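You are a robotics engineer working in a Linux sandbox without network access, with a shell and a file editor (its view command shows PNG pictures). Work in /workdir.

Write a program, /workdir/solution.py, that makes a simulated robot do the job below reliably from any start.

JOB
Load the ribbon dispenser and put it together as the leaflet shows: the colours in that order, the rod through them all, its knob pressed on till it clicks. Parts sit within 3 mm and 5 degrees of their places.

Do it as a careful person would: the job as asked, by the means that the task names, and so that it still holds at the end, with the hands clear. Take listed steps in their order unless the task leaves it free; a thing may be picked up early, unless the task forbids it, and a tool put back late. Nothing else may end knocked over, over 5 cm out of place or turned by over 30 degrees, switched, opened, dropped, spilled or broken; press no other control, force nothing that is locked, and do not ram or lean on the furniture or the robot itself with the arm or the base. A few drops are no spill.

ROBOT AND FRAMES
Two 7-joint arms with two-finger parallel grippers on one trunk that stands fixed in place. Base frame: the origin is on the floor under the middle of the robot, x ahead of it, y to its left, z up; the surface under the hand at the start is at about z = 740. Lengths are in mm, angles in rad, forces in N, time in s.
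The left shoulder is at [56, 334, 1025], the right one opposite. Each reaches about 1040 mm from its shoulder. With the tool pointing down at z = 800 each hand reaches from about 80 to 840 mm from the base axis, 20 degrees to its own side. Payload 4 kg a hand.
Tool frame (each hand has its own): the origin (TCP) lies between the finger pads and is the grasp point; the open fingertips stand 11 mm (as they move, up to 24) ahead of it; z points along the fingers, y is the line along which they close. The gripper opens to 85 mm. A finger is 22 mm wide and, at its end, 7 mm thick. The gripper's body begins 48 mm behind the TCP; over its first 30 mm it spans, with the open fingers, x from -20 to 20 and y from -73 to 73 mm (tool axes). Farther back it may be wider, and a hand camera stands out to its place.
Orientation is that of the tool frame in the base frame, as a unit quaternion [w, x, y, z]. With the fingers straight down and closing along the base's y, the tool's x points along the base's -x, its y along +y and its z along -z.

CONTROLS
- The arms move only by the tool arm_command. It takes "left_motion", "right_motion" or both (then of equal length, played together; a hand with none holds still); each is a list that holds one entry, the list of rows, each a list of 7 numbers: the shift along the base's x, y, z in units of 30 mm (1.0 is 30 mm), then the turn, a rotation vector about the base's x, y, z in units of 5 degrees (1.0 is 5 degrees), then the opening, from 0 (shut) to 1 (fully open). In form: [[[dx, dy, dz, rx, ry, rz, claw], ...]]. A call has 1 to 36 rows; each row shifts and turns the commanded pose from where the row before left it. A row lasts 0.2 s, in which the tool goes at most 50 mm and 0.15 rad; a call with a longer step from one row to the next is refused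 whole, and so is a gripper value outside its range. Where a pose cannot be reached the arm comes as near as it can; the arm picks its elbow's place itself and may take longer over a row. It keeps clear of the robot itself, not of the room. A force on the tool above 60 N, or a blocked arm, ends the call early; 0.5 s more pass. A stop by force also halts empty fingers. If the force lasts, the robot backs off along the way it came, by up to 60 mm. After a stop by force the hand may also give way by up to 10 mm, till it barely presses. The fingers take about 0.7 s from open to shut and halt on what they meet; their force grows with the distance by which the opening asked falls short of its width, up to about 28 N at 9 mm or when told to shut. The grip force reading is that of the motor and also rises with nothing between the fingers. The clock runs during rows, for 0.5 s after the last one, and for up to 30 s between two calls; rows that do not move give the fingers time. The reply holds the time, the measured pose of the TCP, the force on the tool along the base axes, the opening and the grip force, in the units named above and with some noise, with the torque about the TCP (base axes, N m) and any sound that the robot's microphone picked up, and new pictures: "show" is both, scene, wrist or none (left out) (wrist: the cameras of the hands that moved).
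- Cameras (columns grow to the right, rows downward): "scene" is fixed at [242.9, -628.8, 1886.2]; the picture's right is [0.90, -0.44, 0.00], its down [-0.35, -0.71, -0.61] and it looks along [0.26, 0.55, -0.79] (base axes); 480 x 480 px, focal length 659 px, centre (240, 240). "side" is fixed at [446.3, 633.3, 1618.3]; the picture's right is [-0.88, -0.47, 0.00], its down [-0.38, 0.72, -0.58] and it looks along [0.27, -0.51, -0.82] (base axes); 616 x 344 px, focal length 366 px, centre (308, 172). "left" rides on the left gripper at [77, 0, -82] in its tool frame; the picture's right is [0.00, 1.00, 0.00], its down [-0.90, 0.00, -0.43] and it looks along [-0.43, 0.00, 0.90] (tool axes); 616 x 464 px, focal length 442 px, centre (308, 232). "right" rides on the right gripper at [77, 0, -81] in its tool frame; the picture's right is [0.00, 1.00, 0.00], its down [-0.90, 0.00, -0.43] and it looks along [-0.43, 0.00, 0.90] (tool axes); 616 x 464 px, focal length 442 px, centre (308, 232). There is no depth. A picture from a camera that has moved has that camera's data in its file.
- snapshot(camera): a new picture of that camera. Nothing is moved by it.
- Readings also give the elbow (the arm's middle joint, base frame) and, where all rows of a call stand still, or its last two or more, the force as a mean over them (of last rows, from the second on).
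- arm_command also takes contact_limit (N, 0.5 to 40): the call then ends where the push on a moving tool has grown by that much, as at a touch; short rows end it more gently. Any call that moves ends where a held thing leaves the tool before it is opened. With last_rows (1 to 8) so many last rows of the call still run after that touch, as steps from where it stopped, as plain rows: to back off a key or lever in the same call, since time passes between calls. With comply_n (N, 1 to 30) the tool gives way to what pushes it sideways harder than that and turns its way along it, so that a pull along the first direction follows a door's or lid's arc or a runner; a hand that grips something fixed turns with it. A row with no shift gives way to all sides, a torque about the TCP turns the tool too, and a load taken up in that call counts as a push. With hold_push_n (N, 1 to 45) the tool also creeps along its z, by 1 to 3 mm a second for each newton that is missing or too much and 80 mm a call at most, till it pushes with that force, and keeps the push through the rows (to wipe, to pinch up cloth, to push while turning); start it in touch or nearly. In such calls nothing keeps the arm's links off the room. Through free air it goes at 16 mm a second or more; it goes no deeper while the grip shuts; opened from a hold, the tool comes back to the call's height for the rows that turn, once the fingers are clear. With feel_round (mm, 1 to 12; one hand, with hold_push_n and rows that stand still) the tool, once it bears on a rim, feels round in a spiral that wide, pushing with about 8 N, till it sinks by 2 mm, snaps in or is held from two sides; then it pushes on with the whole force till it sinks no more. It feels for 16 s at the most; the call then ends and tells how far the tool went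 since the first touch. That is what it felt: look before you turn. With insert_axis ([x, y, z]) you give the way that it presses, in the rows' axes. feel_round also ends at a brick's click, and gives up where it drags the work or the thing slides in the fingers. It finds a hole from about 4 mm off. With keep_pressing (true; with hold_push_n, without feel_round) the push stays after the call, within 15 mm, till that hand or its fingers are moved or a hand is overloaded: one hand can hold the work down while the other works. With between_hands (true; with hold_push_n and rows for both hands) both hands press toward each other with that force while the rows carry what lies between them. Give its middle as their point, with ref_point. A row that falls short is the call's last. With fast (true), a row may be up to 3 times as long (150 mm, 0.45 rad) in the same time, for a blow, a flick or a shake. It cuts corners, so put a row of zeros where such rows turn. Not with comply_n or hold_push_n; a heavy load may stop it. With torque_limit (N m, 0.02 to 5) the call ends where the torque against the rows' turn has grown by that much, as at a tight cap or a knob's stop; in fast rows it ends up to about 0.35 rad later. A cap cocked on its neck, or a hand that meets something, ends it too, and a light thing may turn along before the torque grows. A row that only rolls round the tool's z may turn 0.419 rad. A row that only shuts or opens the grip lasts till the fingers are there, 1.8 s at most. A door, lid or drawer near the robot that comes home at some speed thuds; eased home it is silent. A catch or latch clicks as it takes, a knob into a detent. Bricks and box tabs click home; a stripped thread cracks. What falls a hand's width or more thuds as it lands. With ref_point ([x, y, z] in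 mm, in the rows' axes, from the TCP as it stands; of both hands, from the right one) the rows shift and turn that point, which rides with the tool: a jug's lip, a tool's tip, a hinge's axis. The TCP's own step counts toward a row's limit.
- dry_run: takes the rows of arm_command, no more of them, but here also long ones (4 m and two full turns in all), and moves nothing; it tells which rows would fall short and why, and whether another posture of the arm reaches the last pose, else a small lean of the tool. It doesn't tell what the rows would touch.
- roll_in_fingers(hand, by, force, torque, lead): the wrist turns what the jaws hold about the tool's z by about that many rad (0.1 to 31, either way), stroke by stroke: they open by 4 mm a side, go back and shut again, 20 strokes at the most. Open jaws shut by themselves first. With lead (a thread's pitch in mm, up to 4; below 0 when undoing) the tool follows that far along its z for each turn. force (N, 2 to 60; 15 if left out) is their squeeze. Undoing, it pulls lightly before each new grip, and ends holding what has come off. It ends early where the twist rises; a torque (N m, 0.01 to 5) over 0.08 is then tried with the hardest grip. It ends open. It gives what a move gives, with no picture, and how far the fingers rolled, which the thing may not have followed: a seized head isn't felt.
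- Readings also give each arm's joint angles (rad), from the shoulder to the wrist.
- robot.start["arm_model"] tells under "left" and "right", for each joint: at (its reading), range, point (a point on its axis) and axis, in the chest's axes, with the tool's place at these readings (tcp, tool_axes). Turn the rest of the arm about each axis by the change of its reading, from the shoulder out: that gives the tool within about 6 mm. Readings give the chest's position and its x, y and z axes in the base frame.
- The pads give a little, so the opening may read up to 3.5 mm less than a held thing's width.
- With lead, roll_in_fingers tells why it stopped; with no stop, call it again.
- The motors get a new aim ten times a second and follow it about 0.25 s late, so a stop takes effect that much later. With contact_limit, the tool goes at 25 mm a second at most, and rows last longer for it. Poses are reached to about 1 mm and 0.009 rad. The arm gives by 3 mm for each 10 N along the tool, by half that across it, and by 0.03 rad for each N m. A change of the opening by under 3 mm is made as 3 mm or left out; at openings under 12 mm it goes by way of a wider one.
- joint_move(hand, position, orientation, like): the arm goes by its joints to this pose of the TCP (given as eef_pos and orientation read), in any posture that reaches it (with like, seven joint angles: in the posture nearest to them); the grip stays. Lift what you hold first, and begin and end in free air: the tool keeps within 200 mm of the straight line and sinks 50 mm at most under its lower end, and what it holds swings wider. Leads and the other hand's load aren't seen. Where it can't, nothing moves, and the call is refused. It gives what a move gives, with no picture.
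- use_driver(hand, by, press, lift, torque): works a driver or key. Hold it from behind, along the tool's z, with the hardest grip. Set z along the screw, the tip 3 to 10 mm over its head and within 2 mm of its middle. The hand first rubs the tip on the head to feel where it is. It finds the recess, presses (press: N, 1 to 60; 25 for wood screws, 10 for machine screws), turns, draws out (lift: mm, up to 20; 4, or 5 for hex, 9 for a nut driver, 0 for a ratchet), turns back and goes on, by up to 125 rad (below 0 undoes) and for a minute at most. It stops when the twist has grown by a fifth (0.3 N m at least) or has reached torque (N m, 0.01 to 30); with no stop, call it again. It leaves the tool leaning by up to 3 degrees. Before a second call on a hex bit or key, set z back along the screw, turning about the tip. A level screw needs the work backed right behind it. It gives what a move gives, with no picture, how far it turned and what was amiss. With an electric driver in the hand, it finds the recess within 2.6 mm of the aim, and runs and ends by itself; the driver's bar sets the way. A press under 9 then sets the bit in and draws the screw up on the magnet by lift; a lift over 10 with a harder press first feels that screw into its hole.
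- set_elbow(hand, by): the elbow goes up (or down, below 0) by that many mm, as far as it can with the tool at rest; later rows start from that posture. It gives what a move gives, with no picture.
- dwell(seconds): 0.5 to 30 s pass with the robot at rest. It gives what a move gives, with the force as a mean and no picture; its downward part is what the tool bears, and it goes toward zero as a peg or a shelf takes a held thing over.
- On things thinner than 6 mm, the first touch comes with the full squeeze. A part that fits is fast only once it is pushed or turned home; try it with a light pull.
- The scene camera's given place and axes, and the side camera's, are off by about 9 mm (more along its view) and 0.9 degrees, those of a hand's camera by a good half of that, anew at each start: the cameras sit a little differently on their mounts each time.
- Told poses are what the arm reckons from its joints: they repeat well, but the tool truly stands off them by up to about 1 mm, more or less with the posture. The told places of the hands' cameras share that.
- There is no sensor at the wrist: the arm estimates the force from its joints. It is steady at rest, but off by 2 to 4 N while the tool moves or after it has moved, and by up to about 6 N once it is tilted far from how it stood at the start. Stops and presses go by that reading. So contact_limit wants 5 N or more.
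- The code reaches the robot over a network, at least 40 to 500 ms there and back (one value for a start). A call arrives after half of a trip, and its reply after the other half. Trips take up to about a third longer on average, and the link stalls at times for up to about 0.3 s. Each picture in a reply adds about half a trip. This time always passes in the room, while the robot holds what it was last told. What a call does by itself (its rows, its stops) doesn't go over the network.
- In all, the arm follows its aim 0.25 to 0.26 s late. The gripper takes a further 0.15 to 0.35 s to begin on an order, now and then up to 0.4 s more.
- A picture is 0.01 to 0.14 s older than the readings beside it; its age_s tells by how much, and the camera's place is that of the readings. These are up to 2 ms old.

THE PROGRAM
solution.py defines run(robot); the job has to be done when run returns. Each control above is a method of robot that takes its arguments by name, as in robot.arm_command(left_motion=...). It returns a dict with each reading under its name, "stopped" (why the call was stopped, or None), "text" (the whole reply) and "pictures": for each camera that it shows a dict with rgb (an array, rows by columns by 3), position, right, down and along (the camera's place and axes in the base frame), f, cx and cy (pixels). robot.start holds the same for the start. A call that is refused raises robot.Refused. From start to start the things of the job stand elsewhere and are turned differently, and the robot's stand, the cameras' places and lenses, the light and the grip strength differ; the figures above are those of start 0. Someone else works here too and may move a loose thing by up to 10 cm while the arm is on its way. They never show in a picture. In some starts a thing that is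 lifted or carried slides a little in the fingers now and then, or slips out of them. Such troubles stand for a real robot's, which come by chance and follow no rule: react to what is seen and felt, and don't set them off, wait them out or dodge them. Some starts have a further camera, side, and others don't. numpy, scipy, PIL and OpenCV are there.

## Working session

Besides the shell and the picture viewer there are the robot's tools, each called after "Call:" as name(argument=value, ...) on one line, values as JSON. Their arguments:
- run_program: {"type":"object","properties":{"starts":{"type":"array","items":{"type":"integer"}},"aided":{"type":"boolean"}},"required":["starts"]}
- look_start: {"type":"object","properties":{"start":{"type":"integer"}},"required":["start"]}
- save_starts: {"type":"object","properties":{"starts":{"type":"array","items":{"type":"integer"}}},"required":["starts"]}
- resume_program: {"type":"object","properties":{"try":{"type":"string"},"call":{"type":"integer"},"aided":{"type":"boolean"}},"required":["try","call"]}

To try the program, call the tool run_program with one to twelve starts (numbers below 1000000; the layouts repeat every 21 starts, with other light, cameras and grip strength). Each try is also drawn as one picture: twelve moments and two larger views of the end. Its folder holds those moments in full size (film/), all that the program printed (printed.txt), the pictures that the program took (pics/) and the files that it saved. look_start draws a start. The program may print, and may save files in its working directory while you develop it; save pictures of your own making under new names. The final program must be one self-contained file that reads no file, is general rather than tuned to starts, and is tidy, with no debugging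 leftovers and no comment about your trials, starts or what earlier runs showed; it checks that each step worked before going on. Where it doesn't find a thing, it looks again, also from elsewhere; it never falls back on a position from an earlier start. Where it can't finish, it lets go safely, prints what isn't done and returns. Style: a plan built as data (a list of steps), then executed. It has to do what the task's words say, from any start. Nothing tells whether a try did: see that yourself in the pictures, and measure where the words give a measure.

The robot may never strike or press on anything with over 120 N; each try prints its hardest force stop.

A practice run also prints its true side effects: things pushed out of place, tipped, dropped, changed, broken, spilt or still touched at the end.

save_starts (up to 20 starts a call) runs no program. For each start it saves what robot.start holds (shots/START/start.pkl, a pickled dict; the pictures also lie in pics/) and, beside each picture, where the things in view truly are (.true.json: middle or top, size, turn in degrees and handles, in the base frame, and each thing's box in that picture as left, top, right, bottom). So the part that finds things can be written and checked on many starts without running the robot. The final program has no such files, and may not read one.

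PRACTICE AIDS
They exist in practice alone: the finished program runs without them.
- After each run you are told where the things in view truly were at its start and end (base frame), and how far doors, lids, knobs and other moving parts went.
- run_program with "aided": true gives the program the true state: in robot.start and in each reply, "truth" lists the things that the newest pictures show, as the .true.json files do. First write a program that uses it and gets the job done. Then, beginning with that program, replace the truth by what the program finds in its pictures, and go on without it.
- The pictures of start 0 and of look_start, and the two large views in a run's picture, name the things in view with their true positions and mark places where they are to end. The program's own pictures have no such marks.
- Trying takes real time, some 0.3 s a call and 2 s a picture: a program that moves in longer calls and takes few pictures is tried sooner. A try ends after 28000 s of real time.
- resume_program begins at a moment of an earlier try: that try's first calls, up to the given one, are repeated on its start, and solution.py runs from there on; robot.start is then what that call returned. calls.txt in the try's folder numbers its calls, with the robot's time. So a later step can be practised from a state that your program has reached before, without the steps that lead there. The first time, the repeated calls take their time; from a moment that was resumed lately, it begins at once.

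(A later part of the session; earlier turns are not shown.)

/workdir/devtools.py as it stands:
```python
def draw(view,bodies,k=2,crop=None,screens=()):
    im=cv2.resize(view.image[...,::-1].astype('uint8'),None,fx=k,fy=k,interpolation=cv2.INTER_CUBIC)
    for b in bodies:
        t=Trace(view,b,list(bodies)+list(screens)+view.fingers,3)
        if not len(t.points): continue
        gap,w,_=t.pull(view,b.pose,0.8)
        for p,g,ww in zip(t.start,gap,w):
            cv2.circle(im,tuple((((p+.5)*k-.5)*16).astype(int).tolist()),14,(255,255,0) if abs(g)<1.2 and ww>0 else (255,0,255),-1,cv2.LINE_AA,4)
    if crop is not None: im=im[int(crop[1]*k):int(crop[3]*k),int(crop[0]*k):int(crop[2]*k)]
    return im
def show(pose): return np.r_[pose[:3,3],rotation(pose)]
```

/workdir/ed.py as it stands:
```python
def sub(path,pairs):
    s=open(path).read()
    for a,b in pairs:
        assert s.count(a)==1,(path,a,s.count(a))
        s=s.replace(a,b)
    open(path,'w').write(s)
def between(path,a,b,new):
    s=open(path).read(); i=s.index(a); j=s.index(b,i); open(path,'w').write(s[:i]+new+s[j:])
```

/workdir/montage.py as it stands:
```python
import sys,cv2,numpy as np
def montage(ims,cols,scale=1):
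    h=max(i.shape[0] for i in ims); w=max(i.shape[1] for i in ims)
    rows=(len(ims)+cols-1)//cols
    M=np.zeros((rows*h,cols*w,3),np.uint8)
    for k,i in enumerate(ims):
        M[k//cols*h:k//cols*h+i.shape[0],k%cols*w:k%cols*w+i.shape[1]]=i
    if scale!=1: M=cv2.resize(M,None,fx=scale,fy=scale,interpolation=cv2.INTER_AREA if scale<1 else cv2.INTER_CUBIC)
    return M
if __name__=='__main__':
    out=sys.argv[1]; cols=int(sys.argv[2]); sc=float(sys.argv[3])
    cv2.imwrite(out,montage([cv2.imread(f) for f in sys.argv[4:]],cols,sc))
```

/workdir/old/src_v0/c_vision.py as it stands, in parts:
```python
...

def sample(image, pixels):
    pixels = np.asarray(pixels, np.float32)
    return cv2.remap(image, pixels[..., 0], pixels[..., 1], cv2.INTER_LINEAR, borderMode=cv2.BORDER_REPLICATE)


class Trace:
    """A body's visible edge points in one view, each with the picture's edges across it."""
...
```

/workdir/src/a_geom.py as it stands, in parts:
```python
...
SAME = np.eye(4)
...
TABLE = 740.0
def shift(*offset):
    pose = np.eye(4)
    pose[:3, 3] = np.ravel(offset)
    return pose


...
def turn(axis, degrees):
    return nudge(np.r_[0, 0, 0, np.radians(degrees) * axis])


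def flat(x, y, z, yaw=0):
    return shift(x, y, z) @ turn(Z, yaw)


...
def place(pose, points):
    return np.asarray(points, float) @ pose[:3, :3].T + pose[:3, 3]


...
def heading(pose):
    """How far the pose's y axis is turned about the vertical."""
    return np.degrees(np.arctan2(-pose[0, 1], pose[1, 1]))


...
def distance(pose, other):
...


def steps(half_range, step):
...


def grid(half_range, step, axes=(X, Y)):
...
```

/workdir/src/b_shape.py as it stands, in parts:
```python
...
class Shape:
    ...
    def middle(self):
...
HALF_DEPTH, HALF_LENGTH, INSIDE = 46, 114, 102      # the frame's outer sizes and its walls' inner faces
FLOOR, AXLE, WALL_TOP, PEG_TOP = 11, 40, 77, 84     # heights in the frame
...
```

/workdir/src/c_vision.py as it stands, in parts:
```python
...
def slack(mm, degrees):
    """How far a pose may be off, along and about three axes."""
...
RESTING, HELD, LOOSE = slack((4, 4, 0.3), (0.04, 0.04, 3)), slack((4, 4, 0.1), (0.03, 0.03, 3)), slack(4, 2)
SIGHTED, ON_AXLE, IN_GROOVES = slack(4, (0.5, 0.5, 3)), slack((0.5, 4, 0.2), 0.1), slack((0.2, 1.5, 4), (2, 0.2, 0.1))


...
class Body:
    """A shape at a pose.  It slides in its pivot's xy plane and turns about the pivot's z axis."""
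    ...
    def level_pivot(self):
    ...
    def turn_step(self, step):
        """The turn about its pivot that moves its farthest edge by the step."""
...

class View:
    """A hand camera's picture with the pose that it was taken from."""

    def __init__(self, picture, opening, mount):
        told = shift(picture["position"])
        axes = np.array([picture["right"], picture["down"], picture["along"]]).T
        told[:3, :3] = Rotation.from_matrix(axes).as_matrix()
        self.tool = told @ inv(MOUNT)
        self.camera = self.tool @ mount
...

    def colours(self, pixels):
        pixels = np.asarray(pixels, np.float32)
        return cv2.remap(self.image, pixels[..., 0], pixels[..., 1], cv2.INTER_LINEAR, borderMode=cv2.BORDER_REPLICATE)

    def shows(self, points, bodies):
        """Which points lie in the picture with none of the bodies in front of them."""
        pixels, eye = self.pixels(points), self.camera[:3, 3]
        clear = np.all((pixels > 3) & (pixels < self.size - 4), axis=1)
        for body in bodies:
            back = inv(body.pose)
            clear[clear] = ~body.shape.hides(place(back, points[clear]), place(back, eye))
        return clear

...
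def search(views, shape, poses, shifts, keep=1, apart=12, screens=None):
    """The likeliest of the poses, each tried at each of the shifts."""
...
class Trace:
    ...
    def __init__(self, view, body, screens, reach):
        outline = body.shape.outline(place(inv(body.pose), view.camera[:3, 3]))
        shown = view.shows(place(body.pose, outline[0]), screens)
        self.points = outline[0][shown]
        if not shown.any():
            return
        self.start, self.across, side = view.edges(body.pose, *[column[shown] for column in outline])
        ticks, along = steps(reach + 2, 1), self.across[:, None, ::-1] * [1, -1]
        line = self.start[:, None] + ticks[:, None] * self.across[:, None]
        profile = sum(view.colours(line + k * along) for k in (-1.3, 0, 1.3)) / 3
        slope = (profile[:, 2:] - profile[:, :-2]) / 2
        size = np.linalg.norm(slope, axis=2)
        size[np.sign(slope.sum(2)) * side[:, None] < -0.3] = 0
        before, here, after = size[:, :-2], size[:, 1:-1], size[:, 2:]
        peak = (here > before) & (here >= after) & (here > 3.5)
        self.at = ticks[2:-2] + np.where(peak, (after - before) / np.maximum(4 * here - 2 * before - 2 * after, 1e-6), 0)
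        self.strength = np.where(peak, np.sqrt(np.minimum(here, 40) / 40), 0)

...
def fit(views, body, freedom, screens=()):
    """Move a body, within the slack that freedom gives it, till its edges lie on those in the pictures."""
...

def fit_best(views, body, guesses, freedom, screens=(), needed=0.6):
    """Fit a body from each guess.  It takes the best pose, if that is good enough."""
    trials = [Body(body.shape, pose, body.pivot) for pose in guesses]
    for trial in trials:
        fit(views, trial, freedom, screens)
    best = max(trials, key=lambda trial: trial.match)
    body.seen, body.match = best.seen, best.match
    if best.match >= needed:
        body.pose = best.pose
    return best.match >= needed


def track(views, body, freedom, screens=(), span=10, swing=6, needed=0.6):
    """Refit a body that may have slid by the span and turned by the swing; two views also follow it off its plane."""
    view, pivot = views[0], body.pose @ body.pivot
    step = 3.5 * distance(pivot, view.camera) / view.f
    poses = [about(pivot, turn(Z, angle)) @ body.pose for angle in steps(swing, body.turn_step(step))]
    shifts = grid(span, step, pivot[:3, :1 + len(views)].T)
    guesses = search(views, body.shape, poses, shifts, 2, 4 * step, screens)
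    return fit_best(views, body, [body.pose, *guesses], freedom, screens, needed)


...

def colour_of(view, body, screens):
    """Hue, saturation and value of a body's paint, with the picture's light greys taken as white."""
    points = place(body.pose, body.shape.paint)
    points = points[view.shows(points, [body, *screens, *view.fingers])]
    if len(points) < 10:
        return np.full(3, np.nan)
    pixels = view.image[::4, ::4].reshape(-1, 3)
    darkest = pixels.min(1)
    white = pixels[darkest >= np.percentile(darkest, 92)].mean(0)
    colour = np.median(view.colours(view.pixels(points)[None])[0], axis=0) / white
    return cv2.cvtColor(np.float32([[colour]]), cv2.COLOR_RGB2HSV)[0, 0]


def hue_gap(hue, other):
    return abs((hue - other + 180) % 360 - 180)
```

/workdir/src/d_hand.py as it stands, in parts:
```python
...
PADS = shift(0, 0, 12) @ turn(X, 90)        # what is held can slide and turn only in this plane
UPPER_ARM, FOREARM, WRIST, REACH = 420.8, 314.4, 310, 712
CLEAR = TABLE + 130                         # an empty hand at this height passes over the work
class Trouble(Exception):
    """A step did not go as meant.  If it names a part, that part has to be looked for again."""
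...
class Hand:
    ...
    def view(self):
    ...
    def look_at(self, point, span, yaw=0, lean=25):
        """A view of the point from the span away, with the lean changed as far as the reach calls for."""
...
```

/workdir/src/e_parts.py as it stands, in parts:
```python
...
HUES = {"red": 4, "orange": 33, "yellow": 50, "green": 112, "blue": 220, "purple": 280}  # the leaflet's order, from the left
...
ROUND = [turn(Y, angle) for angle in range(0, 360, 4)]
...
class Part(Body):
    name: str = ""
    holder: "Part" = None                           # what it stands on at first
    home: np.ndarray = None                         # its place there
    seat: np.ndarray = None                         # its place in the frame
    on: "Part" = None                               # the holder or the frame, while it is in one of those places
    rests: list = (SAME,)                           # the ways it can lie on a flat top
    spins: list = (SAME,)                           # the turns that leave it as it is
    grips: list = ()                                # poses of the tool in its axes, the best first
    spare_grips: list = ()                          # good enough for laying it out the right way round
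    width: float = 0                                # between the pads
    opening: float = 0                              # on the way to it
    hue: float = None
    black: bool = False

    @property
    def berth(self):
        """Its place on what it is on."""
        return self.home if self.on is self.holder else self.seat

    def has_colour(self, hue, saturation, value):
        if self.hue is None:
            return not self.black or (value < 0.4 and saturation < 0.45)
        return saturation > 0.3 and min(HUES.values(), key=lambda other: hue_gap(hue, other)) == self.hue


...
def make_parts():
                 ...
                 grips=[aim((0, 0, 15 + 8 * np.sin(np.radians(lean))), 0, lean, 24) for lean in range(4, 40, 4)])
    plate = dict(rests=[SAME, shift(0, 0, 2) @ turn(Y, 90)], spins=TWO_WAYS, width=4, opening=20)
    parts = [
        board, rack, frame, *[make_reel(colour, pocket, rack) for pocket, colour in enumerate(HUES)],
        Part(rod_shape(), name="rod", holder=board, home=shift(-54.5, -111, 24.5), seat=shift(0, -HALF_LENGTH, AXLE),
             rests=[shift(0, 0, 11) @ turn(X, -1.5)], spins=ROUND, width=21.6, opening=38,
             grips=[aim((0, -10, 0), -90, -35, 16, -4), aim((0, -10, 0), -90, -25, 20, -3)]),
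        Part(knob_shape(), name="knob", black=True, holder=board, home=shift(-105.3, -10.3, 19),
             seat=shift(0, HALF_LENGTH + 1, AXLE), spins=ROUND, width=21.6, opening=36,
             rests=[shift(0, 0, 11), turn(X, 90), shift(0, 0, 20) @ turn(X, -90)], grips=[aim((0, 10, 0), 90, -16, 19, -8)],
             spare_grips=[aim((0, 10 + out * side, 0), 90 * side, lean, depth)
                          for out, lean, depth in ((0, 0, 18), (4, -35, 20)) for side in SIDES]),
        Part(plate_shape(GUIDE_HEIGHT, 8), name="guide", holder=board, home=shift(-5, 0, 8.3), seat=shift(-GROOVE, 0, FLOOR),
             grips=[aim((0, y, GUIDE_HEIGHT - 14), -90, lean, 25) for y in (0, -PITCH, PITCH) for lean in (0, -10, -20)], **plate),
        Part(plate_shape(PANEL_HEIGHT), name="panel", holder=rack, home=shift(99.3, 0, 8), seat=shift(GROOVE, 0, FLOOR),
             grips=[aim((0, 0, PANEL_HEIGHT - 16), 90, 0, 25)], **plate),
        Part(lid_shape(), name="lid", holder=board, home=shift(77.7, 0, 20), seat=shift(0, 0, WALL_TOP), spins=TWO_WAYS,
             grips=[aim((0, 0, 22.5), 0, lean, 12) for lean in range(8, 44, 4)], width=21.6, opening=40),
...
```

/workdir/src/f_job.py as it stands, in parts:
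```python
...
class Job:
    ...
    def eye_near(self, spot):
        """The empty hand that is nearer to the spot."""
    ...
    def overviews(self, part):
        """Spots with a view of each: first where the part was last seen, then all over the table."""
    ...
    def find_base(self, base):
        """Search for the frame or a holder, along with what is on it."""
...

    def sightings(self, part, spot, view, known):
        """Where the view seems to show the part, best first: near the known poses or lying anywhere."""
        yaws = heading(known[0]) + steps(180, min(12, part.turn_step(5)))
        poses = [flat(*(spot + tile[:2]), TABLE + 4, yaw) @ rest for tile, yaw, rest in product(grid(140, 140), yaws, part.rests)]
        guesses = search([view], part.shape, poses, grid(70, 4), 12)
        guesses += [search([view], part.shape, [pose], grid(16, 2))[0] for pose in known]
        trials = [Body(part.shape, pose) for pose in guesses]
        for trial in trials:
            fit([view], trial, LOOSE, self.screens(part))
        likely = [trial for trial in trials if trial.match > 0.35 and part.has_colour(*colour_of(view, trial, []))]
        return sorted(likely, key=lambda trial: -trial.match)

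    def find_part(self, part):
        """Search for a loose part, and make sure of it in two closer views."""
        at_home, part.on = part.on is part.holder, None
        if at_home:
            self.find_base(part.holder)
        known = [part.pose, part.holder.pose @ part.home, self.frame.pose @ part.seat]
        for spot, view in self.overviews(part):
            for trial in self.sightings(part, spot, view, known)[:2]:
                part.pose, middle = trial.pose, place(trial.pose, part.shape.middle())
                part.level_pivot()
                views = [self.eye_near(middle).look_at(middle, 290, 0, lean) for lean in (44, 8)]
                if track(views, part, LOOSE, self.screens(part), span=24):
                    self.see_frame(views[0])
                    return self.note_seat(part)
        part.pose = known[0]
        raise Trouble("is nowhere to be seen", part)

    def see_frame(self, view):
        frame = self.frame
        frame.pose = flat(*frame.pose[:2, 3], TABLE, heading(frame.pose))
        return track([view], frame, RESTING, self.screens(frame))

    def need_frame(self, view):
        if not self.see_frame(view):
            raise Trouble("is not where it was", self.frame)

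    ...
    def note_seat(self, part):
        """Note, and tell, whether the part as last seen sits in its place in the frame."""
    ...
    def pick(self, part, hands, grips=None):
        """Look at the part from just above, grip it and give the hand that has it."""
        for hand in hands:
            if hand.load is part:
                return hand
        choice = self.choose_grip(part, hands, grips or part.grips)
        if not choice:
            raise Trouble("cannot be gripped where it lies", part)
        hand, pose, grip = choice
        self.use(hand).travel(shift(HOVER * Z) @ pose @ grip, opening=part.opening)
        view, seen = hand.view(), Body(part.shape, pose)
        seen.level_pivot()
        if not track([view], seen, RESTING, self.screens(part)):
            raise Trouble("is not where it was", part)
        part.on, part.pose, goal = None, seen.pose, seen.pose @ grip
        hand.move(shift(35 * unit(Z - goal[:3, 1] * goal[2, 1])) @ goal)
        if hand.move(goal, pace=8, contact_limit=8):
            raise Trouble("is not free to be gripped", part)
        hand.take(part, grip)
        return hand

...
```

```bash
cd /workdir && sed -n 261,490p src/f_job.py; cat src/g_plan.py
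```

```text
        """If the held part's nose is at the frame's axle, draw it back to a pose in the frame; tells whether it was."""
        part = hand.load
        x, y, z = place(inv(self.frame.pose @ goal) @ part.pose, nose * Y) - nose * Y
        on_axle = np.hypot(x, z) < 8
        if on_axle:
            hand.move(shift(-y * part.pose[:3, 1]) @ hand.aim, pace=8)
        return on_axle

    def brace(self, hand, point, lean=-12, depth=17):
        """Set the side of the shut fingers against a point at the hand's own end of the frame."""
        goal = self.frame.pose @ aim(point, 90 * hand.side, lean, depth, -14)
        hand.travel(shift(20 * hand.side * self.frame.pose[:3, 1]) @ goal, opening=0)
        hand.move(goal, pace=5, contact_limit=10)

    def stand_off(self, hand):
        hand.move(shift(15 * hand.side * self.frame.pose[:3, 1]) @ hand.aim, pressing=True)
        hand.move(shift(HOVER * Z) @ hand.aim)

    # ---- getting ready

    def ready_hand(self, hand):
        hand.unwind()
        views = [hand.look_at((x + np.random.uniform(-30, 30), y * hand.side, TABLE), 420) for x, y in ((620, 220), (660, 380))]
        mount = find_mount(views)
        hand.travel(hand.rest)
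        if mount is None:
            raise Trouble(f"the {hand.name} camera does not show its fingers clearly")
        hand.mount = mount

    def survey(self):
        self.find_base(self.board)
        view = self.find_base(self.rack)
        hues = np.nan_to_num([colour_of(view, reel, self.reels)[0] for reel in self.reels], nan=170)
        homes, gaps = [reel.home for reel in self.reels], [hue_gap(hues, reel.hue) ** 2 for reel in self.reels]
        for reel, stand in zip(self.reels, linear_sum_assignment(gaps)[1]):
            reel.home = homes[stand]
        self.find_base(self.frame)
        rack_corners = place(self.rack.pose, [(125 * side, -110, 0) for side in SIDES])
        self.bench = flat(min(500, self.board.pose[0, 3] - 210), min(0, rack_corners[:, 1].min() - 160), TABLE)

    def fetch_frame(self):
        hand = self.pick(self.frame, self.hands)
        self.carry(hand, shift(8 * Z) @ self.bench, TABLE + 30)
        self.put(hand, shift(-3 * Z) @ self.bench)
        self.leave(hand)
        self.need_frame(self.eye_near(self.bench[:3, 3]).look_at(place(self.bench, 40 * Z), 260))
        if distance(self.frame.pose, self.bench) > 15:
            raise Trouble("the frame is not on the mat")

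    # ---- the reels and the rod

    def load_reel(self, reel):
        hand = self.pick_round(reel)
        above = shift(52 * Z) @ reel.seat
        self.carry(hand, self.frame.pose @ above, TABLE + PEG_TOP + REEL_RADIUS + 8)
        self.line_up(hand, above)
        self.ease_in(hand, shift(Z) @ reel.seat)
        self.leave(hand)
        self.check(reel, hand.view())

    def thread_rod(self, rod):
        hand = self.pick(rod, [self.right])
        outside = shift(-(ROD_LENGTH + 22) * Y) @ rod.seat
        start = self.frame.pose @ outside
        if not self.draw_off(hand, outside, ROD_LENGTH):
            self.carry(hand, shift(rod.pose[0, 3] - start[0, 3], 0, 16) @ start, TABLE + 56)
            self.carry(hand, start, TABLE + 56)
        self.line_up(hand, outside, (0, -HALF_LENGTH, AXLE))
        self.brace(self.left, (0, HALF_LENGTH, AXLE + 22))
        through = all(map(self.feed_rod, (ROD_LENGTH + 4, 215, 125, 33))) and self.enter_far_wall()
        if through:
            self.feed_rod(-3)
            self.leave(hand)
        else:
            self.draw_off(hand, outside, ROD_LENGTH)
        self.stand_off(self.left)
        if not through:
            raise Trouble("the rod caught on its way through")
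        self.check(rod, self.left.look_at(place(self.frame.pose, AXLE * Z), 290), ON_AXLE)

    def feed_rod(self, out):
        """Slide the held rod on till so much of it is left outside; tells whether it got there."""
        hand, at_wall = self.right, (0, min(out, ROD_LENGTH), 0)
        way = place(self.frame.pose @ shift(0, -out, -0.4) @ hand.load.seat, at_wall) - place(hand.load.pose, at_wall)
        return not hand.move(shift(way) @ hand.aim, pace=4, contact_limit=8)

    def enter_far_wall(self):
        """Try for the far hole, with the rod's tip straight ahead and then a little to each side."""
        hand, hold = self.right, self.right.hold
        for axis in (0 * X, *Shape.spokes(Y, 6), *(1.8 * Shape.spokes(Y, 5))):
            hand.hold = hold @ turn(axis, 0.5)
            hand.move(self.frame.pose @ shift(-33 * Y) @ hand.load.seat @ inv(hand.hold), pace=4)
            if self.feed_rod(13):
                return True
        return False

    # ---- the knob

    def press_knob(self, knob):
        frame, hand = self.frame, self.pick_round(knob)
        self.draw_off(hand, shift(20 * Y) @ knob.seat)
        self.carry(hand, frame.pose @ shift(0, 10, 95) @ knob.seat, TABLE + 135)
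        self.watch(hand)
        hand.move(*[frame.pose @ shift(0, 20, z) @ knob.seat @ inv(hand.hold) for z in (30, 0.5)], pace=12)
        self.brace(self.right, (0, -HALF_LENGTH - 20, AXLE))
        if self.slip_knob_on():
            self.squeeze()
            hand.release()
            if not self.clicked:
                self.stand_off(hand)
                self.brace(hand, (0, HALF_LENGTH + 22, AXLE), 0, 5)
                self.squeeze()
        for each in self.hands:
            self.stand_off(each)
        if not self.clicked:
            raise Trouble("did not click", knob)
        self.check(knob, hand.look_at(place(frame.pose, (0, HALF_LENGTH, AXLE)), 240), ON_AXLE)

    def slip_knob_on(self):
        hand, seat = self.left, self.frame.pose @ self.left.load.seat
        for x, z in ((0, 0.5), (0, 3), (0, -2), (2.5, 0.5), (-2.5, 0.5)):
            hand.move(seat @ shift(x, 18, z) @ inv(hand.hold), pace=4)
            if self.put(hand, seat @ shift(x, 1, z), pace=3) < 3.5:
                return True
        return False

    def close_hands(self, ways):
        """Move both hands at once, each toward the other by its way."""
        moves = {hand: -way * hand.side * self.frame.pose[:3, 1] for hand, way in zip(self.hands, ways)}
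        count = int(np.abs(ways).max() // 2) + 1
        rows = {f"{hand.name}_motion": [[[*move / count / 30, 0, 0, 0, 0]] * count + [[0] * 7] * 2] for hand, move in moves.items()}
        reply = self.left.robot.arm_command(**rows, show="none")
        for hand, move in moves.items():
            hand.reply = reply
            hand.aim = hand.tool if reply["stopped"] else shift(move) @ hand.aim
        return reply

    def squeeze(self):
        """Press the rod and its knob together between the hands, harder and harder till it clicks."""
        along, gap = self.frame.pose[:3, 1], np.inf
        for _ in range(22):
            reply = self.close_hands((2, 2))
            self.clicked = any(sound in reply["text"] for sound in ("snap", "click"))
            push, last, gap = self.left.read("wrist_force") @ along, gap, distance(self.left.tool, self.right.tool)
            if self.clicked or reply["stopped"] or push > 44 or (push > 12 and last - gap > 3):
                break
        self.close_hands([hand.side * (hand.aim - hand.tool)[:3, 3] @ along for hand in self.hands])

    # ---- the plates and the lid

    def slot_plate(self, plate):
        hand = self.pick(plate, [self.left if plate.holder is self.rack else self.right])
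        eye, over = self.other(hand), shift((WALL_TOP - FLOOR) * Z) @ plate.seat
        self.carry(hand, self.frame.pose @ shift(15 * Z) @ over, TABLE + PEG_TOP + 12)
        self.line_up(hand, shift(15 * Z) @ over, (plate.seat[0, 3], 150 * eye.side, WALL_TOP))
        self.ease_in(hand, shift(-7 * Z) @ over, eye)
        tips = place(plate.seat @ inv(hand.hold), [(11 * side, 0, 25) for side in SIDES])[:, 2].min()
        self.put(hand, self.frame.pose @ shift(max(OVER_REELS - tips, 1) * Z) @ plate.seat)
        hand.move(opening=12, pause=5, pressing=True)
        hand.forget_load()
        hand.move(shift(HOVER * Z) @ hand.aim, pace=15)
        self.check(plate, eye.view(), IN_GROOVES)

    def slide_rack(self, goal):
        """Draw the rack over the table by one of its empty stands."""
        rack = self.rack
        hand = self.pick(rack, [self.left])
        hand.move(shift((goal - rack.pose)[:3, 3] * [1, 1, 0]) @ hand.aim, pace=8)
        self.leave(hand)
        view = hand.look_at(rack.pose[:3, 3], 380)
        if not track([view], rack, RESTING, self.screens(rack)) or distance(rack.pose, goal) > 12:
            raise Trouble("did not follow the hand", rack)
        rack.pose = flat(*rack.pose[:2, 3], TABLE, heading(rack.pose))
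        self.settle()

    def draw_rack_near(self):
        panel = self.parts["panel"]
        if self.rack_home is None:
            self.rack_home = self.rack.pose
        for way in range(0, 200, 10):
            if self.left.reaches(shift(-way, 0, HOVER) @ panel.pose @ panel.grips[0]):
                return way and self.slide_rack(shift(-(way + 8) * X) @ self.rack.pose)

    def put_rack_back(self):
        if distance(self.rack.pose, self.rack_home) > 8:
            self.slide_rack(self.rack_home)

    def put_lid_on(self, lid):
        hand = self.pick(lid, [self.right])
        above = shift(20 * Z) @ lid.seat
        self.carry(hand, self.frame.pose @ above, TABLE + PEG_TOP + 20)
        self.line_up(hand, above, (0, 170, WALL_TOP))
        self.ease_in(hand, lid.seat, self.left)
        self.leave(hand)
        self.check(lid, self.left.view())

    # ---- after a trouble, and at the end

    def lift_hands(self):
        for hand in self.hands:
            if not hand.load:
                hand.move(raised(hand.aim, CLEAR), pressing=True)

    def recover(self):
        """Look for what was lost, and bring the frame back to the mat if it has strayed while empty."""
        part, frame = self.lost, self.frame
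        self.lift_hands()
        if part and not any(hand.load is part for hand in self.hands):
            find = self.find_part if part.holder else self.find_base
            find(part)
        self.lost = None
        if part is frame and self.bench is not None and not any(reel.on is frame for reel in self.reels):
            if distance(frame.pose, self.bench) > 15 or abs(heading(frame.pose)) > 6:
                self.fetch_frame()

    def finish(self):
        """Set down whatever is still held, and take the hands clear."""
        self.lift_hands()
        for hand in self.hands:
            if hand.load in (self.frame, self.rack):
                self.leave(hand)
            elif hand.load:
                self.lay_down(self.use(hand))
        for hand in self.hands:
            hand.travel(hand.rest)


# ---------------------------------------------------------------- the plan

TRIES = 6


def make_plan(job):
    """What to do, in order: a name, the method that does and checks it, and what that works on."""
    parts = job.parts
    return [
        ("ready the right hand", job.ready_hand, job.right),
        ("ready the left hand", job.ready_hand, job.left),
        ("find the parts", job.survey),
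        ("stand the frame on the mat", job.fetch_frame),
        *[(f"load the {reel.name}", job.load_reel, reel) for reel in job.reels],
        ("thread the rod", job.thread_rod, parts["rod"]),
        ("lay the knob on the mat", job.lay_out, parts["knob"]),
        ("press the knob on", job.press_knob, parts["knob"]),
        ("slot in the guide", job.slot_plate, parts["guide"]),
        ("draw the rack within reach", job.draw_rack_near),
        ("slot in the back panel", job.slot_plate, parts["panel"]),
        ("put the rack back", job.put_rack_back),
        ("put the lid on", job.put_lid_on, parts["lid"]),
        ("take the hands clear", job.finish),
    ]


def attempt(robot, job, name, action, *things):
    """Do a step, over again where it goes wrong; tells whether it got done."""
    for tried in range(TRIES):
        try:
            if tried:
                job.recover()
            if not any(isinstance(thing, Part) and thing.on is job.frame for thing in things):
                action(*things)
            return True
        except Trouble as trouble:
            print(f"{name}: {trouble}")
            job.lost = trouble.part or job.lost
        except robot.Refused as refusal:
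            print(f"{name}: {refusal}")
    return False


def run(robot):
    job = Job(robot)
    plan = make_plan(job)
    for index, step in enumerate(plan):
        if not attempt(robot, job, *step):
            attempt(robot, job, *plan[-1])
            print("Not done:", "; ".join(name for name, *_ in plan[index:-1]))
            return
    print("The dispenser is loaded and put together.")
```

```bash
cd /workdir && cat build.py ed.py L score.py dev.py; ls; ls runs | tail -30; cat src/*hook* 2>/dev/null
```

```text
"""build.py [final] | [dev] [resume RUN STEP] [stop STEP]"""
import sys,glob,pickle,zlib,base64
a=sys.argv[1:]
s=''.join(open(f).read() for f in sorted(glob.glob('/workdir/src/*.py')))
if 'final' not in a:
    s+=open('/workdir/devhook.py').read()
    if 'resume' in a:
        run,step=a[a.index('resume')+1:][:2]
        st=[v for k,v in pickle.load(open('/workdir/runs/%s/dev.pkl'%run,'rb'))['states'].items() if step in k][0]
        if 'as' in a: st=(a[a.index('as')+1],*st[1:])
        s+='RESUME=%r\n'%base64.b64encode(zlib.compress(pickle.dumps(st))).decode(); print('resume',run,'call',st[1],st[0])
    if 'stop' in a: s+='STOP=%r\n'%a[a.index('stop')+1]
    if 'extra' in a: s+=open('/workdir/'+a[a.index('extra')+1]).read()
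compile(s,'solution.py','exec'); open('/workdir/solution.py','w').write(s); print(len(s.split('\n')),'lines')
def sub(path,pairs):
    s=open(path).read()
    for a,b in pairs:
        assert s.count(a)==1,(path,a,s.count(a))
        s=s.replace(a,b)
    open(path,'w').write(s)
def between(path,a,b,new):
    s=open(path).read(); i=s.index(a); j=s.index(b,i); open(path,'w').write(s[:i]+new+s[j:])
#!/bin/bash
# L run step [width]: log of a step, without views
sed -n "/== .*$2/,\$p" /workdir/runs/$1*/log.txt | awk 'NR>1&&/^(==|Traceback)/{exit}1' | grep -v '^  view' | sed -E 's/ +/ /g; s/ ?T \[[^]]*\]//; s/ J \[[^]]*\]//; s/\[ /[/g; s/ \]/]/g; s/r\[-?0\. -?0\. -?0\.\] //; s/contact_limit/cl/' | cut -c1-${3:-170}
"""score.py RUNPREFIX: short per-run digest of the logs (low matches, unwinds, long steps)"""
import sys,glob,re
for d in sorted(glob.glob('/workdir/runs/%s*'%sys.argv[1]),key=lambda d:int(d.split('start')[-1])):
    L=open(d+'/log.txt').read().split('\n'); low=[]; unw=0; step=''; extra=[]
    for l in L:
        if l.startswith('=='): step=l[3:].split(' (')[0]
        m=re.match(r'  fit (p\d+) (.*?) (OK|FAIL) m([\d.]+) n(\d+).*moved \[(.*)\]',l)
        if m:
            mv=[float(x) for x in m[6].split()]
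            big=m[2]!='?' and 'recover' not in step and (max(map(abs,mv[:3]))>5 or max(map(abs,mv[3:]))>3)
            if float(m[4])<0.66 or big: low.append('%s %s %s%s'%(m[1],m[2],m[4],' mv%s'%[round(x) for x in mv] if big else ''))
        if ' n0 d' in l: unw+=1
        for w in re.findall(r'heard: [^\'"]*',l):
            if 'snap' not in w: extra.append(l.split()[0]+' '+w[:40])
    print(d.split('/')[-1],'unwinds',unw-2,'|','; '.join(low),'|',extra)
import pickle,sys,json,time,glob
import numpy as np
np.set_printoptions(suppress=True,linewidth=200,precision=2)
for f in sorted(glob.glob('/workdir/src/*.py')): exec(compile(open(f).read(),f,'exec'))
from montage import montage
exec(open('/workdir/devtools.py').read())
def load(run): return pickle.load(open('/workdir/runs/%s/shots.pkl'%run,'rb'))
def views_of(run):
    d=pickle.load(open('/workdir/runs/%s/dev.pkl'%run,'rb')); files=sorted(f for f in glob.glob('/workdir/runs/%s/pics/*.png'%run) if not f.split('/')[-1].startswith('000'))
    files=files[len(files)-max(p[0] for p in d['pics']):]
    out={}
    class L(dict):
        def __missing__(s,n):
            _,rec,op,me,drawn=[p for p in d['pics'] if p[0]==n][0]
            if np.shape(me)==(6,): me=MOUNT@nudge(me)
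            v=View({**rec,'rgb':cv2.imread(files[n-1])[...,::-1]},op,me); v.drawn=dict(drawn); s[n]=v; return v
    r=L(); r.states=d['states']; return r
def st_parts(V,step):
    st=[v for k,v in V.states.items() if step in k][0][2]; P=make_parts()
    for n,p in P.items(): p.__dict__.update(st['parts'][n]); p.on=P.get(st['parts'][n].get('on'))
    return P
L
build.py
dev.py
devhook.py
devtools.py
ed.py
leaf.py
montage.py
old
pics
runs
score.py
shots
solution.py
src
src_023
src_024
start0
sv.py
t1.py
t2.py
tab.py
v
x1.py
x_leaf.py
012_start1
013_start1
014_start1
015_start1
016_start1
017_start1
018_start1
019_start1
020_start1
021_start1
022_start1
023_start1
024_start0
024_start2
024_start3
024_start4
024_start5
024_start6
025_start6
025_start7
025_start8
026_start7
027_start10
027_start11
027_start12
027_start13
027_start2
027_start7
027_start8
027_start9
```

```bash
cd /workdir && cp -r src src_027 && cat devhook.py devtools.py && python - <<'E'
from ed import *
sub('src/c_vision.py',[
('''SIGHTED, ON_AXLE, IN_GROOVES = slack(4, (0.5, 0.5, 3)), slack((0.5, 4, 0.2), 0.1), slack((0.2, 1.5, 4), (2, 0.2, 0.1))
''','''SIGHTED, ON_AXLE = slack(4, (0.5, 0.5, 3)), slack((0.5, 4, 0.2), 0.1)
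IN_GROOVES, ON_PEGS = slack((0.2, 1.5, 4), (2, 0.2, 0.1)), slack((0.3, 0.3, 4), (2, 2, 0.2))
'''),
('''    def shows(self, points, bodies):''','''    def tints(self, colours):
        """Hue, saturation and value of rows of colours, with the picture's light greys taken as white."""
        pixels = self.image[::4, ::4].reshape(-1, 3)
        darkest = pixels.min(1)
        white = pixels[darkest >= np.percentile(darkest, 92)].mean(0)
        return np.moveaxis(cv2.cvtColor(np.float32(colours / white), cv2.COLOR_RGB2HSV), 2, 0)

    def shows(self, points, bodies):'''),
('''def fit_best(views, body, guesses, freedom, screens=(), needed=0.6):
    """Fit a body from each guess.  It takes the best pose, if that is good enough."""''',
'''def fit_best(views, body, guesses, freedom, screens=(), needed=0.6, doubt=0):
    """Fit a body from each guess, with some doubt for each mm from the first.  It takes the best pose, if good enough."""'''),
('key=lambda trial: trial.match)\n    body.seen','key=lambda trial: trial.match - doubt * distance(trial.pose, guesses[0]))\n    body.seen'),
('[body.pose, *guesses], freedom, screens, needed)','[body.pose, *guesses], freedom, screens, needed, 0.1 / max(span, 10))'),
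])
between('src/c_vision.py','def colour_of','def hue_gap','''def colour_of(view, body, screens=()):
    """Hue, saturation and value of a body's paint; not numbers if too little of it shows."""
    points = place(body.pose, np.reshape(body.shape.paint, (-1, 3)))
    points = points[view.shows(points, [body, *screens, *view.fingers])]
    if len(points) < 10:
        return np.full(3, np.nan)
    return view.tints(np.median(view.colours(view.pixels(points)[None]), axis=1, keepdims=True)).ravel()


''')
sub('src/d_hand.py',[('310, 712','310, 720')])
sub('src/e_parts.py',[
('''    grips: list = ()  ''','''    lookalikes: list = (SAME,)                      # the turns that leave it looking much as it does
    grips: list = ()  '''),
('''        if self.hue is None:
            return not self.black or (value < 0.4 and saturation < 0.45)
        return saturation > 0.3 and min(HUES.values(), key=lambda other: hue_gap(hue, other)) == self.hue
''','''        if self.hue is None:
            return ((value < 0.35) & (saturation < 0.24)) | (not self.black)
        return (saturation > 0.3) & (hue_gap(hue, self.hue) <= np.min([hue_gap(hue, other) for other in HUES.values()], axis=0))
'''),
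('''             seat=shift(0, HALF_LENGTH + 1, AXLE), spins=ROUND, width=21.6, opening=36,
''','''             seat=shift(0, HALF_LENGTH + 1, AXLE), width=21.6, opening=36,
             spins=ROUND, lookalikes=[SAME, shift(20 * Y) @ turn(X, 180)],
'''),
])
E
```

```text
# ================= development hook (not part of the final program)
import time as _t, pickle as _p, traceback as _tb, zlib as _z, base64 as _b
np.set_printoptions(suppress=True,linewidth=220,precision=2)
_NAMES={}; _LOG=[]; _N=dict(calls=0,pics=0,clock=0); _PICS=[]
def log(*a): _LOG.append(' '.join(str(x) for x in a))
class _Rec:
    def __init__(s,r): s.r=r; s.start=r.start; s.Refused=r.Refused
    def __getattr__(s,n):
        f=getattr(s.r,n)
        def call(**k):
            r=f(**k); _N['calls']+=1
            if n=='snapshot':
                _N['pics']+=1
                if r.get('truth'): _N['truth']=r['truth']
                return r
            _N['clock']=r.get('clock',0)
            extra=[l for l in r['text'].split('\n') if not l.startswith(('left','right','chest','clock')) and l.strip() and not l.startswith('stops so')]
            for h in ('left','right'):
                if h+'_motion' in k or k.get('hand')==h:
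                    rows=np.array(k[h+'_motion'][0]) if h+'_motion' in k else np.zeros((0,7))
                    log('    c%d t%.0f %s n%d d%s r%s'%(_N['calls'],_N['clock'],h[0],len(rows),(rows[:,:3].sum(0)*30).round(1),(rows[:,3:6].sum(0)*5).round(1)),'@',r[h+'_eef_pos'],'F',r[h+'_wrist_force'],'T',r[h+'_torque'],'o',r[h+'_opening'],'J',np.round(r[h+'_joint angles'],1)[[0,1,2,4,6]].tolist(),{a:b for a,b in k.items() if not a.endswith('motion') and a not in ('show','like','orientation','position','hand')} or '',[e[:150] for e in extra] or '')
            return r
        return call
_fit_best=fit_best
def fit_best(views,body,guesses,freedom,screens=(),needed=0.6):
    old=body.pose; ok=_fit_best(views,body,guesses,freedom,screens,needed); body.name=getattr(body,'name',None) or _NAMES.get(id(body.shape),'?')
    d=inv(old)@body.pose if old is not None and body.pose is not None else SAME
    log('  fit p%d'%_N['pics'],getattr(body,'name','?'),'OK' if ok else 'FAIL','m%.2f n%d'%(body.match,body.seen),show(body.pose) if body.pose is not None else None,'moved',show(d))
    for v in views:
        if body.pose is not None: v.drawn=[b for b in getattr(v,'drawn',[]) if b[0] is not body]+[(body,body.pose,[Body(s.shape,s.pose) for s in screens])]
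    return ok
_view=Hand.view; _last=[]
def _flush(keep=0):
    for n,v,rec in _last[:max(0,len(_last)-keep)]:
        im=v.raw[...,::-1].copy()
        for b,pose,scr in getattr(v,'drawn',[]):
            t=Trace(v,Body(b.shape,pose),[Body(b.shape,pose),*scr,*v.fingers],3)
            if len(t.points):
                gap,w,_=t.pull(v,pose,0.8)
                for p,g,ww in zip(t.start.round().astype(int),gap,w): im[p[1],p[0]]=(255,255,0) if abs(g)<1.2 and ww>0 else (255,0,255)
        cv2.imwrite('f%03d.jpg'%n,im,[cv2.IMWRITE_JPEG_QUALITY,95])
        _PICS.append((n,rec,v.opening,v.mount,[(getattr(b,'name','?'),pose) for b,pose,_ in getattr(v,'drawn',[])]))
    del _last[:max(0,len(_last)-keep)]
_View=View
class View(_View):
    def __init__(s,picture,*a): _View.__init__(s,picture,*a); s.opening,s.mount=a; s.raw=np.asarray(picture['rgb']); s.rec={k:x for k,x in picture.items() if k!='rgb'}
def _v(self):
    _flush(1); v=_view(self); log('  view p%d'%_N['pics'],self.name[0],'bias',self.bias,'off aim',np.r_[(v.tool-self.aim)[:3,3],rotation(v.tool@inv(self.aim))]); _last.append((_N['pics'],v,v.rec)); return v
Hand.view=_v
def _state(job):
    parts={n:{k:v for k,v in p.__dict__.items() if k in ('pose','pivot','home')}|dict(on=p.on and p.on.name) for n,p in job.parts.items()}
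    hands=[({k:v for k,v in h.__dict__.items() if k in ('aim','claw','bias','mount','hold')},h.load and h.load.name) for h in job.hands]
    return dict(parts=parts,hands=hands,lost=job.lost and job.lost.name,job={k:v for k,v in job.__dict__.items() if isinstance(v,(np.ndarray,float,int))})
def _restore(job,st):
    allp=job.parts
    for n,d in st['parts'].items(): allp[n].__dict__.update(d); allp[n].on=allp.get(d['on'])
    for h,(d,l) in zip(job.hands,st['hands']): h.__dict__.update(d); h.load=allp[l] if l else None
    job.__dict__.update(st['job']); job.lost=allp.get(st.get('lost'))
_make_plan=make_plan; _STATES={}; RESUME=None; STOP=None
def make_plan(job):
    plan=_make_plan(job); _NAMES.update({id(p.shape):p.name for p in job.parts.values()})
    if RESUME:
        name,calls,st=_p.loads(_z.decompress(_b.b64decode(RESUME))); _restore(job,st); _N['calls']=calls
        plan=plan[[name.split('#')[0] in s[0] for s in plan].index(True):]
        if '#' in name: _N['recover']=True
    if STOP: plan=plan[:[STOP in s[0] for s in plan].index(True)+1]
    def wrap(name,f):
        def g(*a):
            log('== %s (call %d, t%.0f)'%(name,_N['calls'],_N['clock'])); _STATES.setdefault(name,(name,_N['calls'],_state(job))); _N['step']=name
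            if _N.pop('recover',0): raise Trouble('resumed')
            try: return f(*a)
            except Trouble as e:
                log('!! TROUBLE',e); print('[p%d c%d]'%(_N['pics'],_N['calls']),end=' '); raise
        return g
    return [(s[0],wrap(s[0],s[1]),*s[2:]) for s in plan]
_recover=Job.recover
def _rc(job):
    name='%s#%d'%(_N['step'],_N['calls']); log('== recover',name); _STATES.setdefault(name,(name,_N['calls'],_state(job)))
    try: _recover(job)
    except Trouble as e: log('!! TROUBLE',e); print('[rec p%d c%d]'%(_N['pics'],_N['calls']),end=' '); raise
Job.recover=_rc
_run=run
def run(robot):
    t=_t.time()
    try: _run(_Rec(robot))
    except Exception as e: log(_tb.format_exc()); print('EXC',repr(e)[:200])
    finally:
        _flush(); open('log.txt','w').write('\n'.join(_LOG)); _p.dump(dict(states=_STATES,pics=_PICS),open('dev.pkl','wb'))
        print('calls %d pics %d clock %.0f real %.0f'%(_N['calls'],_N['pics'],_N['clock'],_t.time()-t))
def show(pose): return np.r_[pose[:3,3],rotation(pose)]
def draw(view,bodies,k=2,crop=None,screens=()):
    im=cv2.resize(view.image[...,::-1].astype('uint8'),None,fx=k,fy=k,interpolation=cv2.INTER_CUBIC)
    for b in bodies:
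        t=Trace(view,b,list(bodies)+list(screens)+view.fingers,3)
        if not len(t.points): continue
        gap,w,_=t.pull(view,b.pose,0.8)
        for p,g,ww in zip(t.start,gap,w):
            cv2.circle(im,tuple((((p+.5)*k-.5)*16).astype(int).tolist()),14,(255,255,0) if abs(g)<1.2 and ww>0 else (255,0,255),-1,cv2.LINE_AA,4)
    if crop is not None: im=im[int(crop[1]*k):int(crop[3]*k),int(crop[0]*k):int(crop[2]*k)]
    return im
def show(pose): return np.r_[pose[:3,3],rotation(pose)]
```

```bash
cd /workdir && for s in 9 12; do echo == $s; grep -n -E '^==|Trouble|recover|EXC|knob' runs/027_start$s/log.txt | sed -E 's/ +/ /g' | cut -c1-130 | tail -22; done
```

```text
== 9
32:== stand the frame on the mat (call 23, t75)
47:== load the red reel (call 35, t97)
69:== load the orange reel (call 51, t133)
88:== load the yellow reel (call 64, t157)
110:== load the green reel (call 80, t190)
132:== load the blue reel (call 96, t223)
151:== load the purple reel (call 109, t250)
170:== thread the rod (call 122, t276)
206:== lay the knob on the mat (call 152, t351)
210: fit p33 knob OK m0.95 n116 [ 604.62 -332.32 758.85 0. 0. 0.4 ] moved [-2.73 2.33 -0.15 0. 0. 0.49]
221: fit p34 knob OK m0.91 n115 [393.04 -16.51 751.07 -0. -0.01 0.14] moved [-2.12 0.01 -0.11 -0. 0. 0.08]
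222:== press the knob on (call 165, t382)
226: fit p35 knob OK m0.88 n121 [394.48 -19.31 751.24 0. -0.01 0.12] moved [ 1.44 -2.8 0.17 0. 0. -0.02]
234: fit p36 knob OK m0.87 n100 [500.94 119.99 874.83 0.34 -0.05 0.25] moved [ 0.06 0.96 0.24 0.34 -0. 0. ]
272: fit p37 knob OK m0.85 n116 [501.96 106.99 780.11 0.01 0. -0.08] moved [-0.69 -0.52 0. 0.01 -0. 0. ]
273:== slot in the guide (call 198, t453)
309:== draw the rack within reach (call 224, t509)
323:== slot in the back panel (call 235, t532)
328:== recover slot in the back panel#237
344: job.recover()
347: try: _recover(job)
349: File "solution.py", line 1246, in recover
== 12
10:== ready the left hand (call 7, t17)
19:== find the parts (call 14, t33)
32:== stand the frame on the mat (call 23, t68)
49:== load the red reel (call 37, t95)
68:== load the orange reel (call 50, t120)
87:== load the yellow reel (call 63, t141)
106:== load the green reel (call 76, t163)
128:== load the blue reel (call 92, t194)
147:== load the purple reel (call 105, t217)
169:== thread the rod (call 121, t247)
205:== lay the knob on the mat (call 151, t313)
209: fit p33 knob OK m0.96 n115 [ 655.54 -335.23 759.04 0. -0. 0.4 ] moved [-0.99 -0.38 0.04 0. -0. 0.58]
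220: fit p34 knob OK m0.90 n115 [394.62 -14.16 751.19 0. -0.01 0.49] moved [ 0.39 -0.09 0.13 0. 0. 0.08]
221:== press the knob on (call 164, t341)
225: fit p35 knob OK m0.89 n120 [393.92 -14.62 751.16 0. -0.01 0.5 ] moved [-0.71 -0.46 -0.03 0. 0. 0.01]
233: fit p36 knob OK m0.90 n103 [499.69 123.22 875.27 0.04 0.24 0.54] moved [ 0.05 0.45 -0. 0.04 -0. 0. ]
267: fit p37 knob OK m0.75 n116 [499.67 111.53 780.26 0.05 -0. 0.43] moved [-0.96 -0.88 0.02 0. 0. 0. ]
268:== slot in the guide (call 195, t400)
270:== recover slot in the guide#195
287: job.recover()
290: try: _recover(job)
292: File "solution.py", line 1246, in recover
```

```bash
cd /workdir && python - <<'E'
from ed import *
sub('devhook.py',[('def fit_best(views,body,guesses,freedom,screens=(),needed=0.6):','def fit_best(views,body,guesses,freedom,screens=(),needed=0.6,doubt=0):'),('screens,needed); body.name','screens,needed,doubt); body.name')])
between('src/f_job.py','    def sightings','    def see_frame','''    def sightings(self, part, spot, view, known):
        """Where the view seems to show the part, best first: near the known poses or lying anywhere."""
        coloured = cv2.blur(np.float32(part.has_colour(*view.tints(cv2.blur(view.image, (5, 5))))), (41, 41))
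        yaws = heading(known[0]) + steps(180, min(12, part.turn_step(5)))
        guesses = [search([view], part.shape, [pose], grid(16, 2))[0] for pose in known]
        for tile in grid(140, 140) + (*spot, TABLE + 4):
            shifts = grid(70, 4)
            shifts = shifts[sample(coloured, view.pixels(tile + shifts + 12 * Z)[None])[0] > 0.08]
            if len(shifts):
                guesses += search([view], part.shape, [flat(*tile, yaw) @ rest for yaw, rest in product(yaws, part.rests)], shifts, 3)
        trials = [Body(part.shape, pose) for pose in guesses]
        for trial in trials:
            fit([view], trial, LOOSE, self.screens(part))
        likely = [trial for trial in trials if trial.match > 0.35 and part.has_colour(*colour_of(view, trial))]
        return sorted(likely, key=lambda trial: min(distance(trial.pose, pose) for pose in known) / 1000 - trial.match)

    def find_part(self, part):
        """Search for a loose part, and make sure of it in two closer views."""
        at_home, part.on = part.on is part.holder, None
        if at_home:
            self.find_base(part.holder)
        known = [part.pose, part.holder.pose @ part.home, self.frame.pose @ part.seat]
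        for spot, view in self.overviews(part):
            for trial in self.sightings(part, spot, view, known)[:2]:
                part.pose, middle = trial.pose, place(trial.pose, part.shape.middle())
                part.level_pivot()
                views = [self.eye_near(middle).look_at(middle, 290, 0, lean) for lean in (44, 8)]
                screens = self.screens(part)
                track(views, part, LOOSE, screens, span=24, needed=0)
                ways = [part.pose @ way for way in part.lookalikes]
                if fit_best(views, part, ways, LOOSE, screens) and part.has_colour(*colour_of(views[1], part)):
                    self.see_frame(views[0])
                    return self.note_seat(part)
        part.pose = known[0]
        raise Trouble("is nowhere to be seen", part)

''')
sub('src/c_vision.py',[
('''    def colours(self, pixels):
        pixels = np.asarray(pixels, np.float32)
        return cv2.remap(self.image, pixels[..., 0], pixels[..., 1], cv2.INTER_LINEAR, borderMode=cv2.BORDER_REPLICATE)

''',''),
('class View:','''def sample(image, pixels):
    pixels = np.asarray(pixels, np.float32)
    return cv2.remap(image, pixels[..., 0], pixels[..., 1], cv2.INTER_LINEAR, borderMode=cv2.BORDER_REPLICATE)


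class View:'''),
('view.colours(line + k * along)','sample(view.image, line + k * along)'),
('view.colours(view.pixels(points)[None])','sample(view.image, view.pixels(points)[None])'),
])
sub('src/f_job.py',[
('''        if not track([view], seen, RESTING, self.screens(part)):
            raise Trouble("is not where it was", part)
        part.on, part.pose, goal = None, seen.pose, seen.pose @ grip
''','''        screens = self.screens(part)
        if not track([view], seen, RESTING, screens, needed=0.45):
            raise Trouble("is not where it was", part)
        part.on, part.pose, goal = None, seen.pose, seen.pose @ grip
        fit_best([view], part, [seen.pose @ way for way in part.lookalikes], LOOSE, screens)
'''),
])
E
grep -n -E 'recover|TROUBLE' runs/027_start*/log.txt | cut -c1-140
```

```text
runs/027_start12/log.txt:269:!! TROUBLE the guide cannot be gripped where it lies
runs/027_start12/log.txt:270:== recover slot in the guide#195
runs/027_start12/log.txt:287:    job.recover()
runs/027_start12/log.txt:290:    try: _recover(job)
runs/027_start12/log.txt:292:  File "solution.py", line 1246, in recover
runs/027_start2/log.txt:234:!! TROUBLE the knob is not between the fingers
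runs/027_start2/log.txt:235:== recover press the knob on#175
runs/027_start2/log.txt:375:!! TROUBLE the right arm was held up: out of reach
runs/027_start2/log.txt:376:== recover press the knob on#266
runs/027_start2/log.txt:384:!! TROUBLE the knob is not where it was
runs/027_start2/log.txt:385:== recover press the knob on#271
runs/027_start2/log.txt:400:!! TROUBLE the knob is not where it was
runs/027_start2/log.txt:401:== recover press the knob on#281
runs/027_start2/log.txt:416:!! TROUBLE the knob is not where it was
runs/027_start2/log.txt:417:== recover press the knob on#291
runs/027_start2/log.txt:602:!! TROUBLE the lid does not sit in its place
runs/027_start2/log.txt:603:== recover put the lid on#423
runs/027_start2/log.txt:617:    job.recover()
runs/027_start2/log.txt:620:    try: _recover(job)
runs/027_start2/log.txt:622:  File "solution.py", line 1246, in recover
runs/027_start8/log.txt:36:!! TROUBLE the frame is not where it was
runs/027_start8/log.txt:37:== recover stand the frame on the mat#25
runs/027_start9/log.txt:327:!! TROUBLE the panel is not where it was
runs/027_start9/log.txt:328:== recover slot in the back panel#237
runs/027_start9/log.txt:344:    job.recover()
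runs/027_start9/log.txt:347:    try: _recover(job)
runs/027_start9/log.txt:349:  File "solution.py", line 1246, in recover
```

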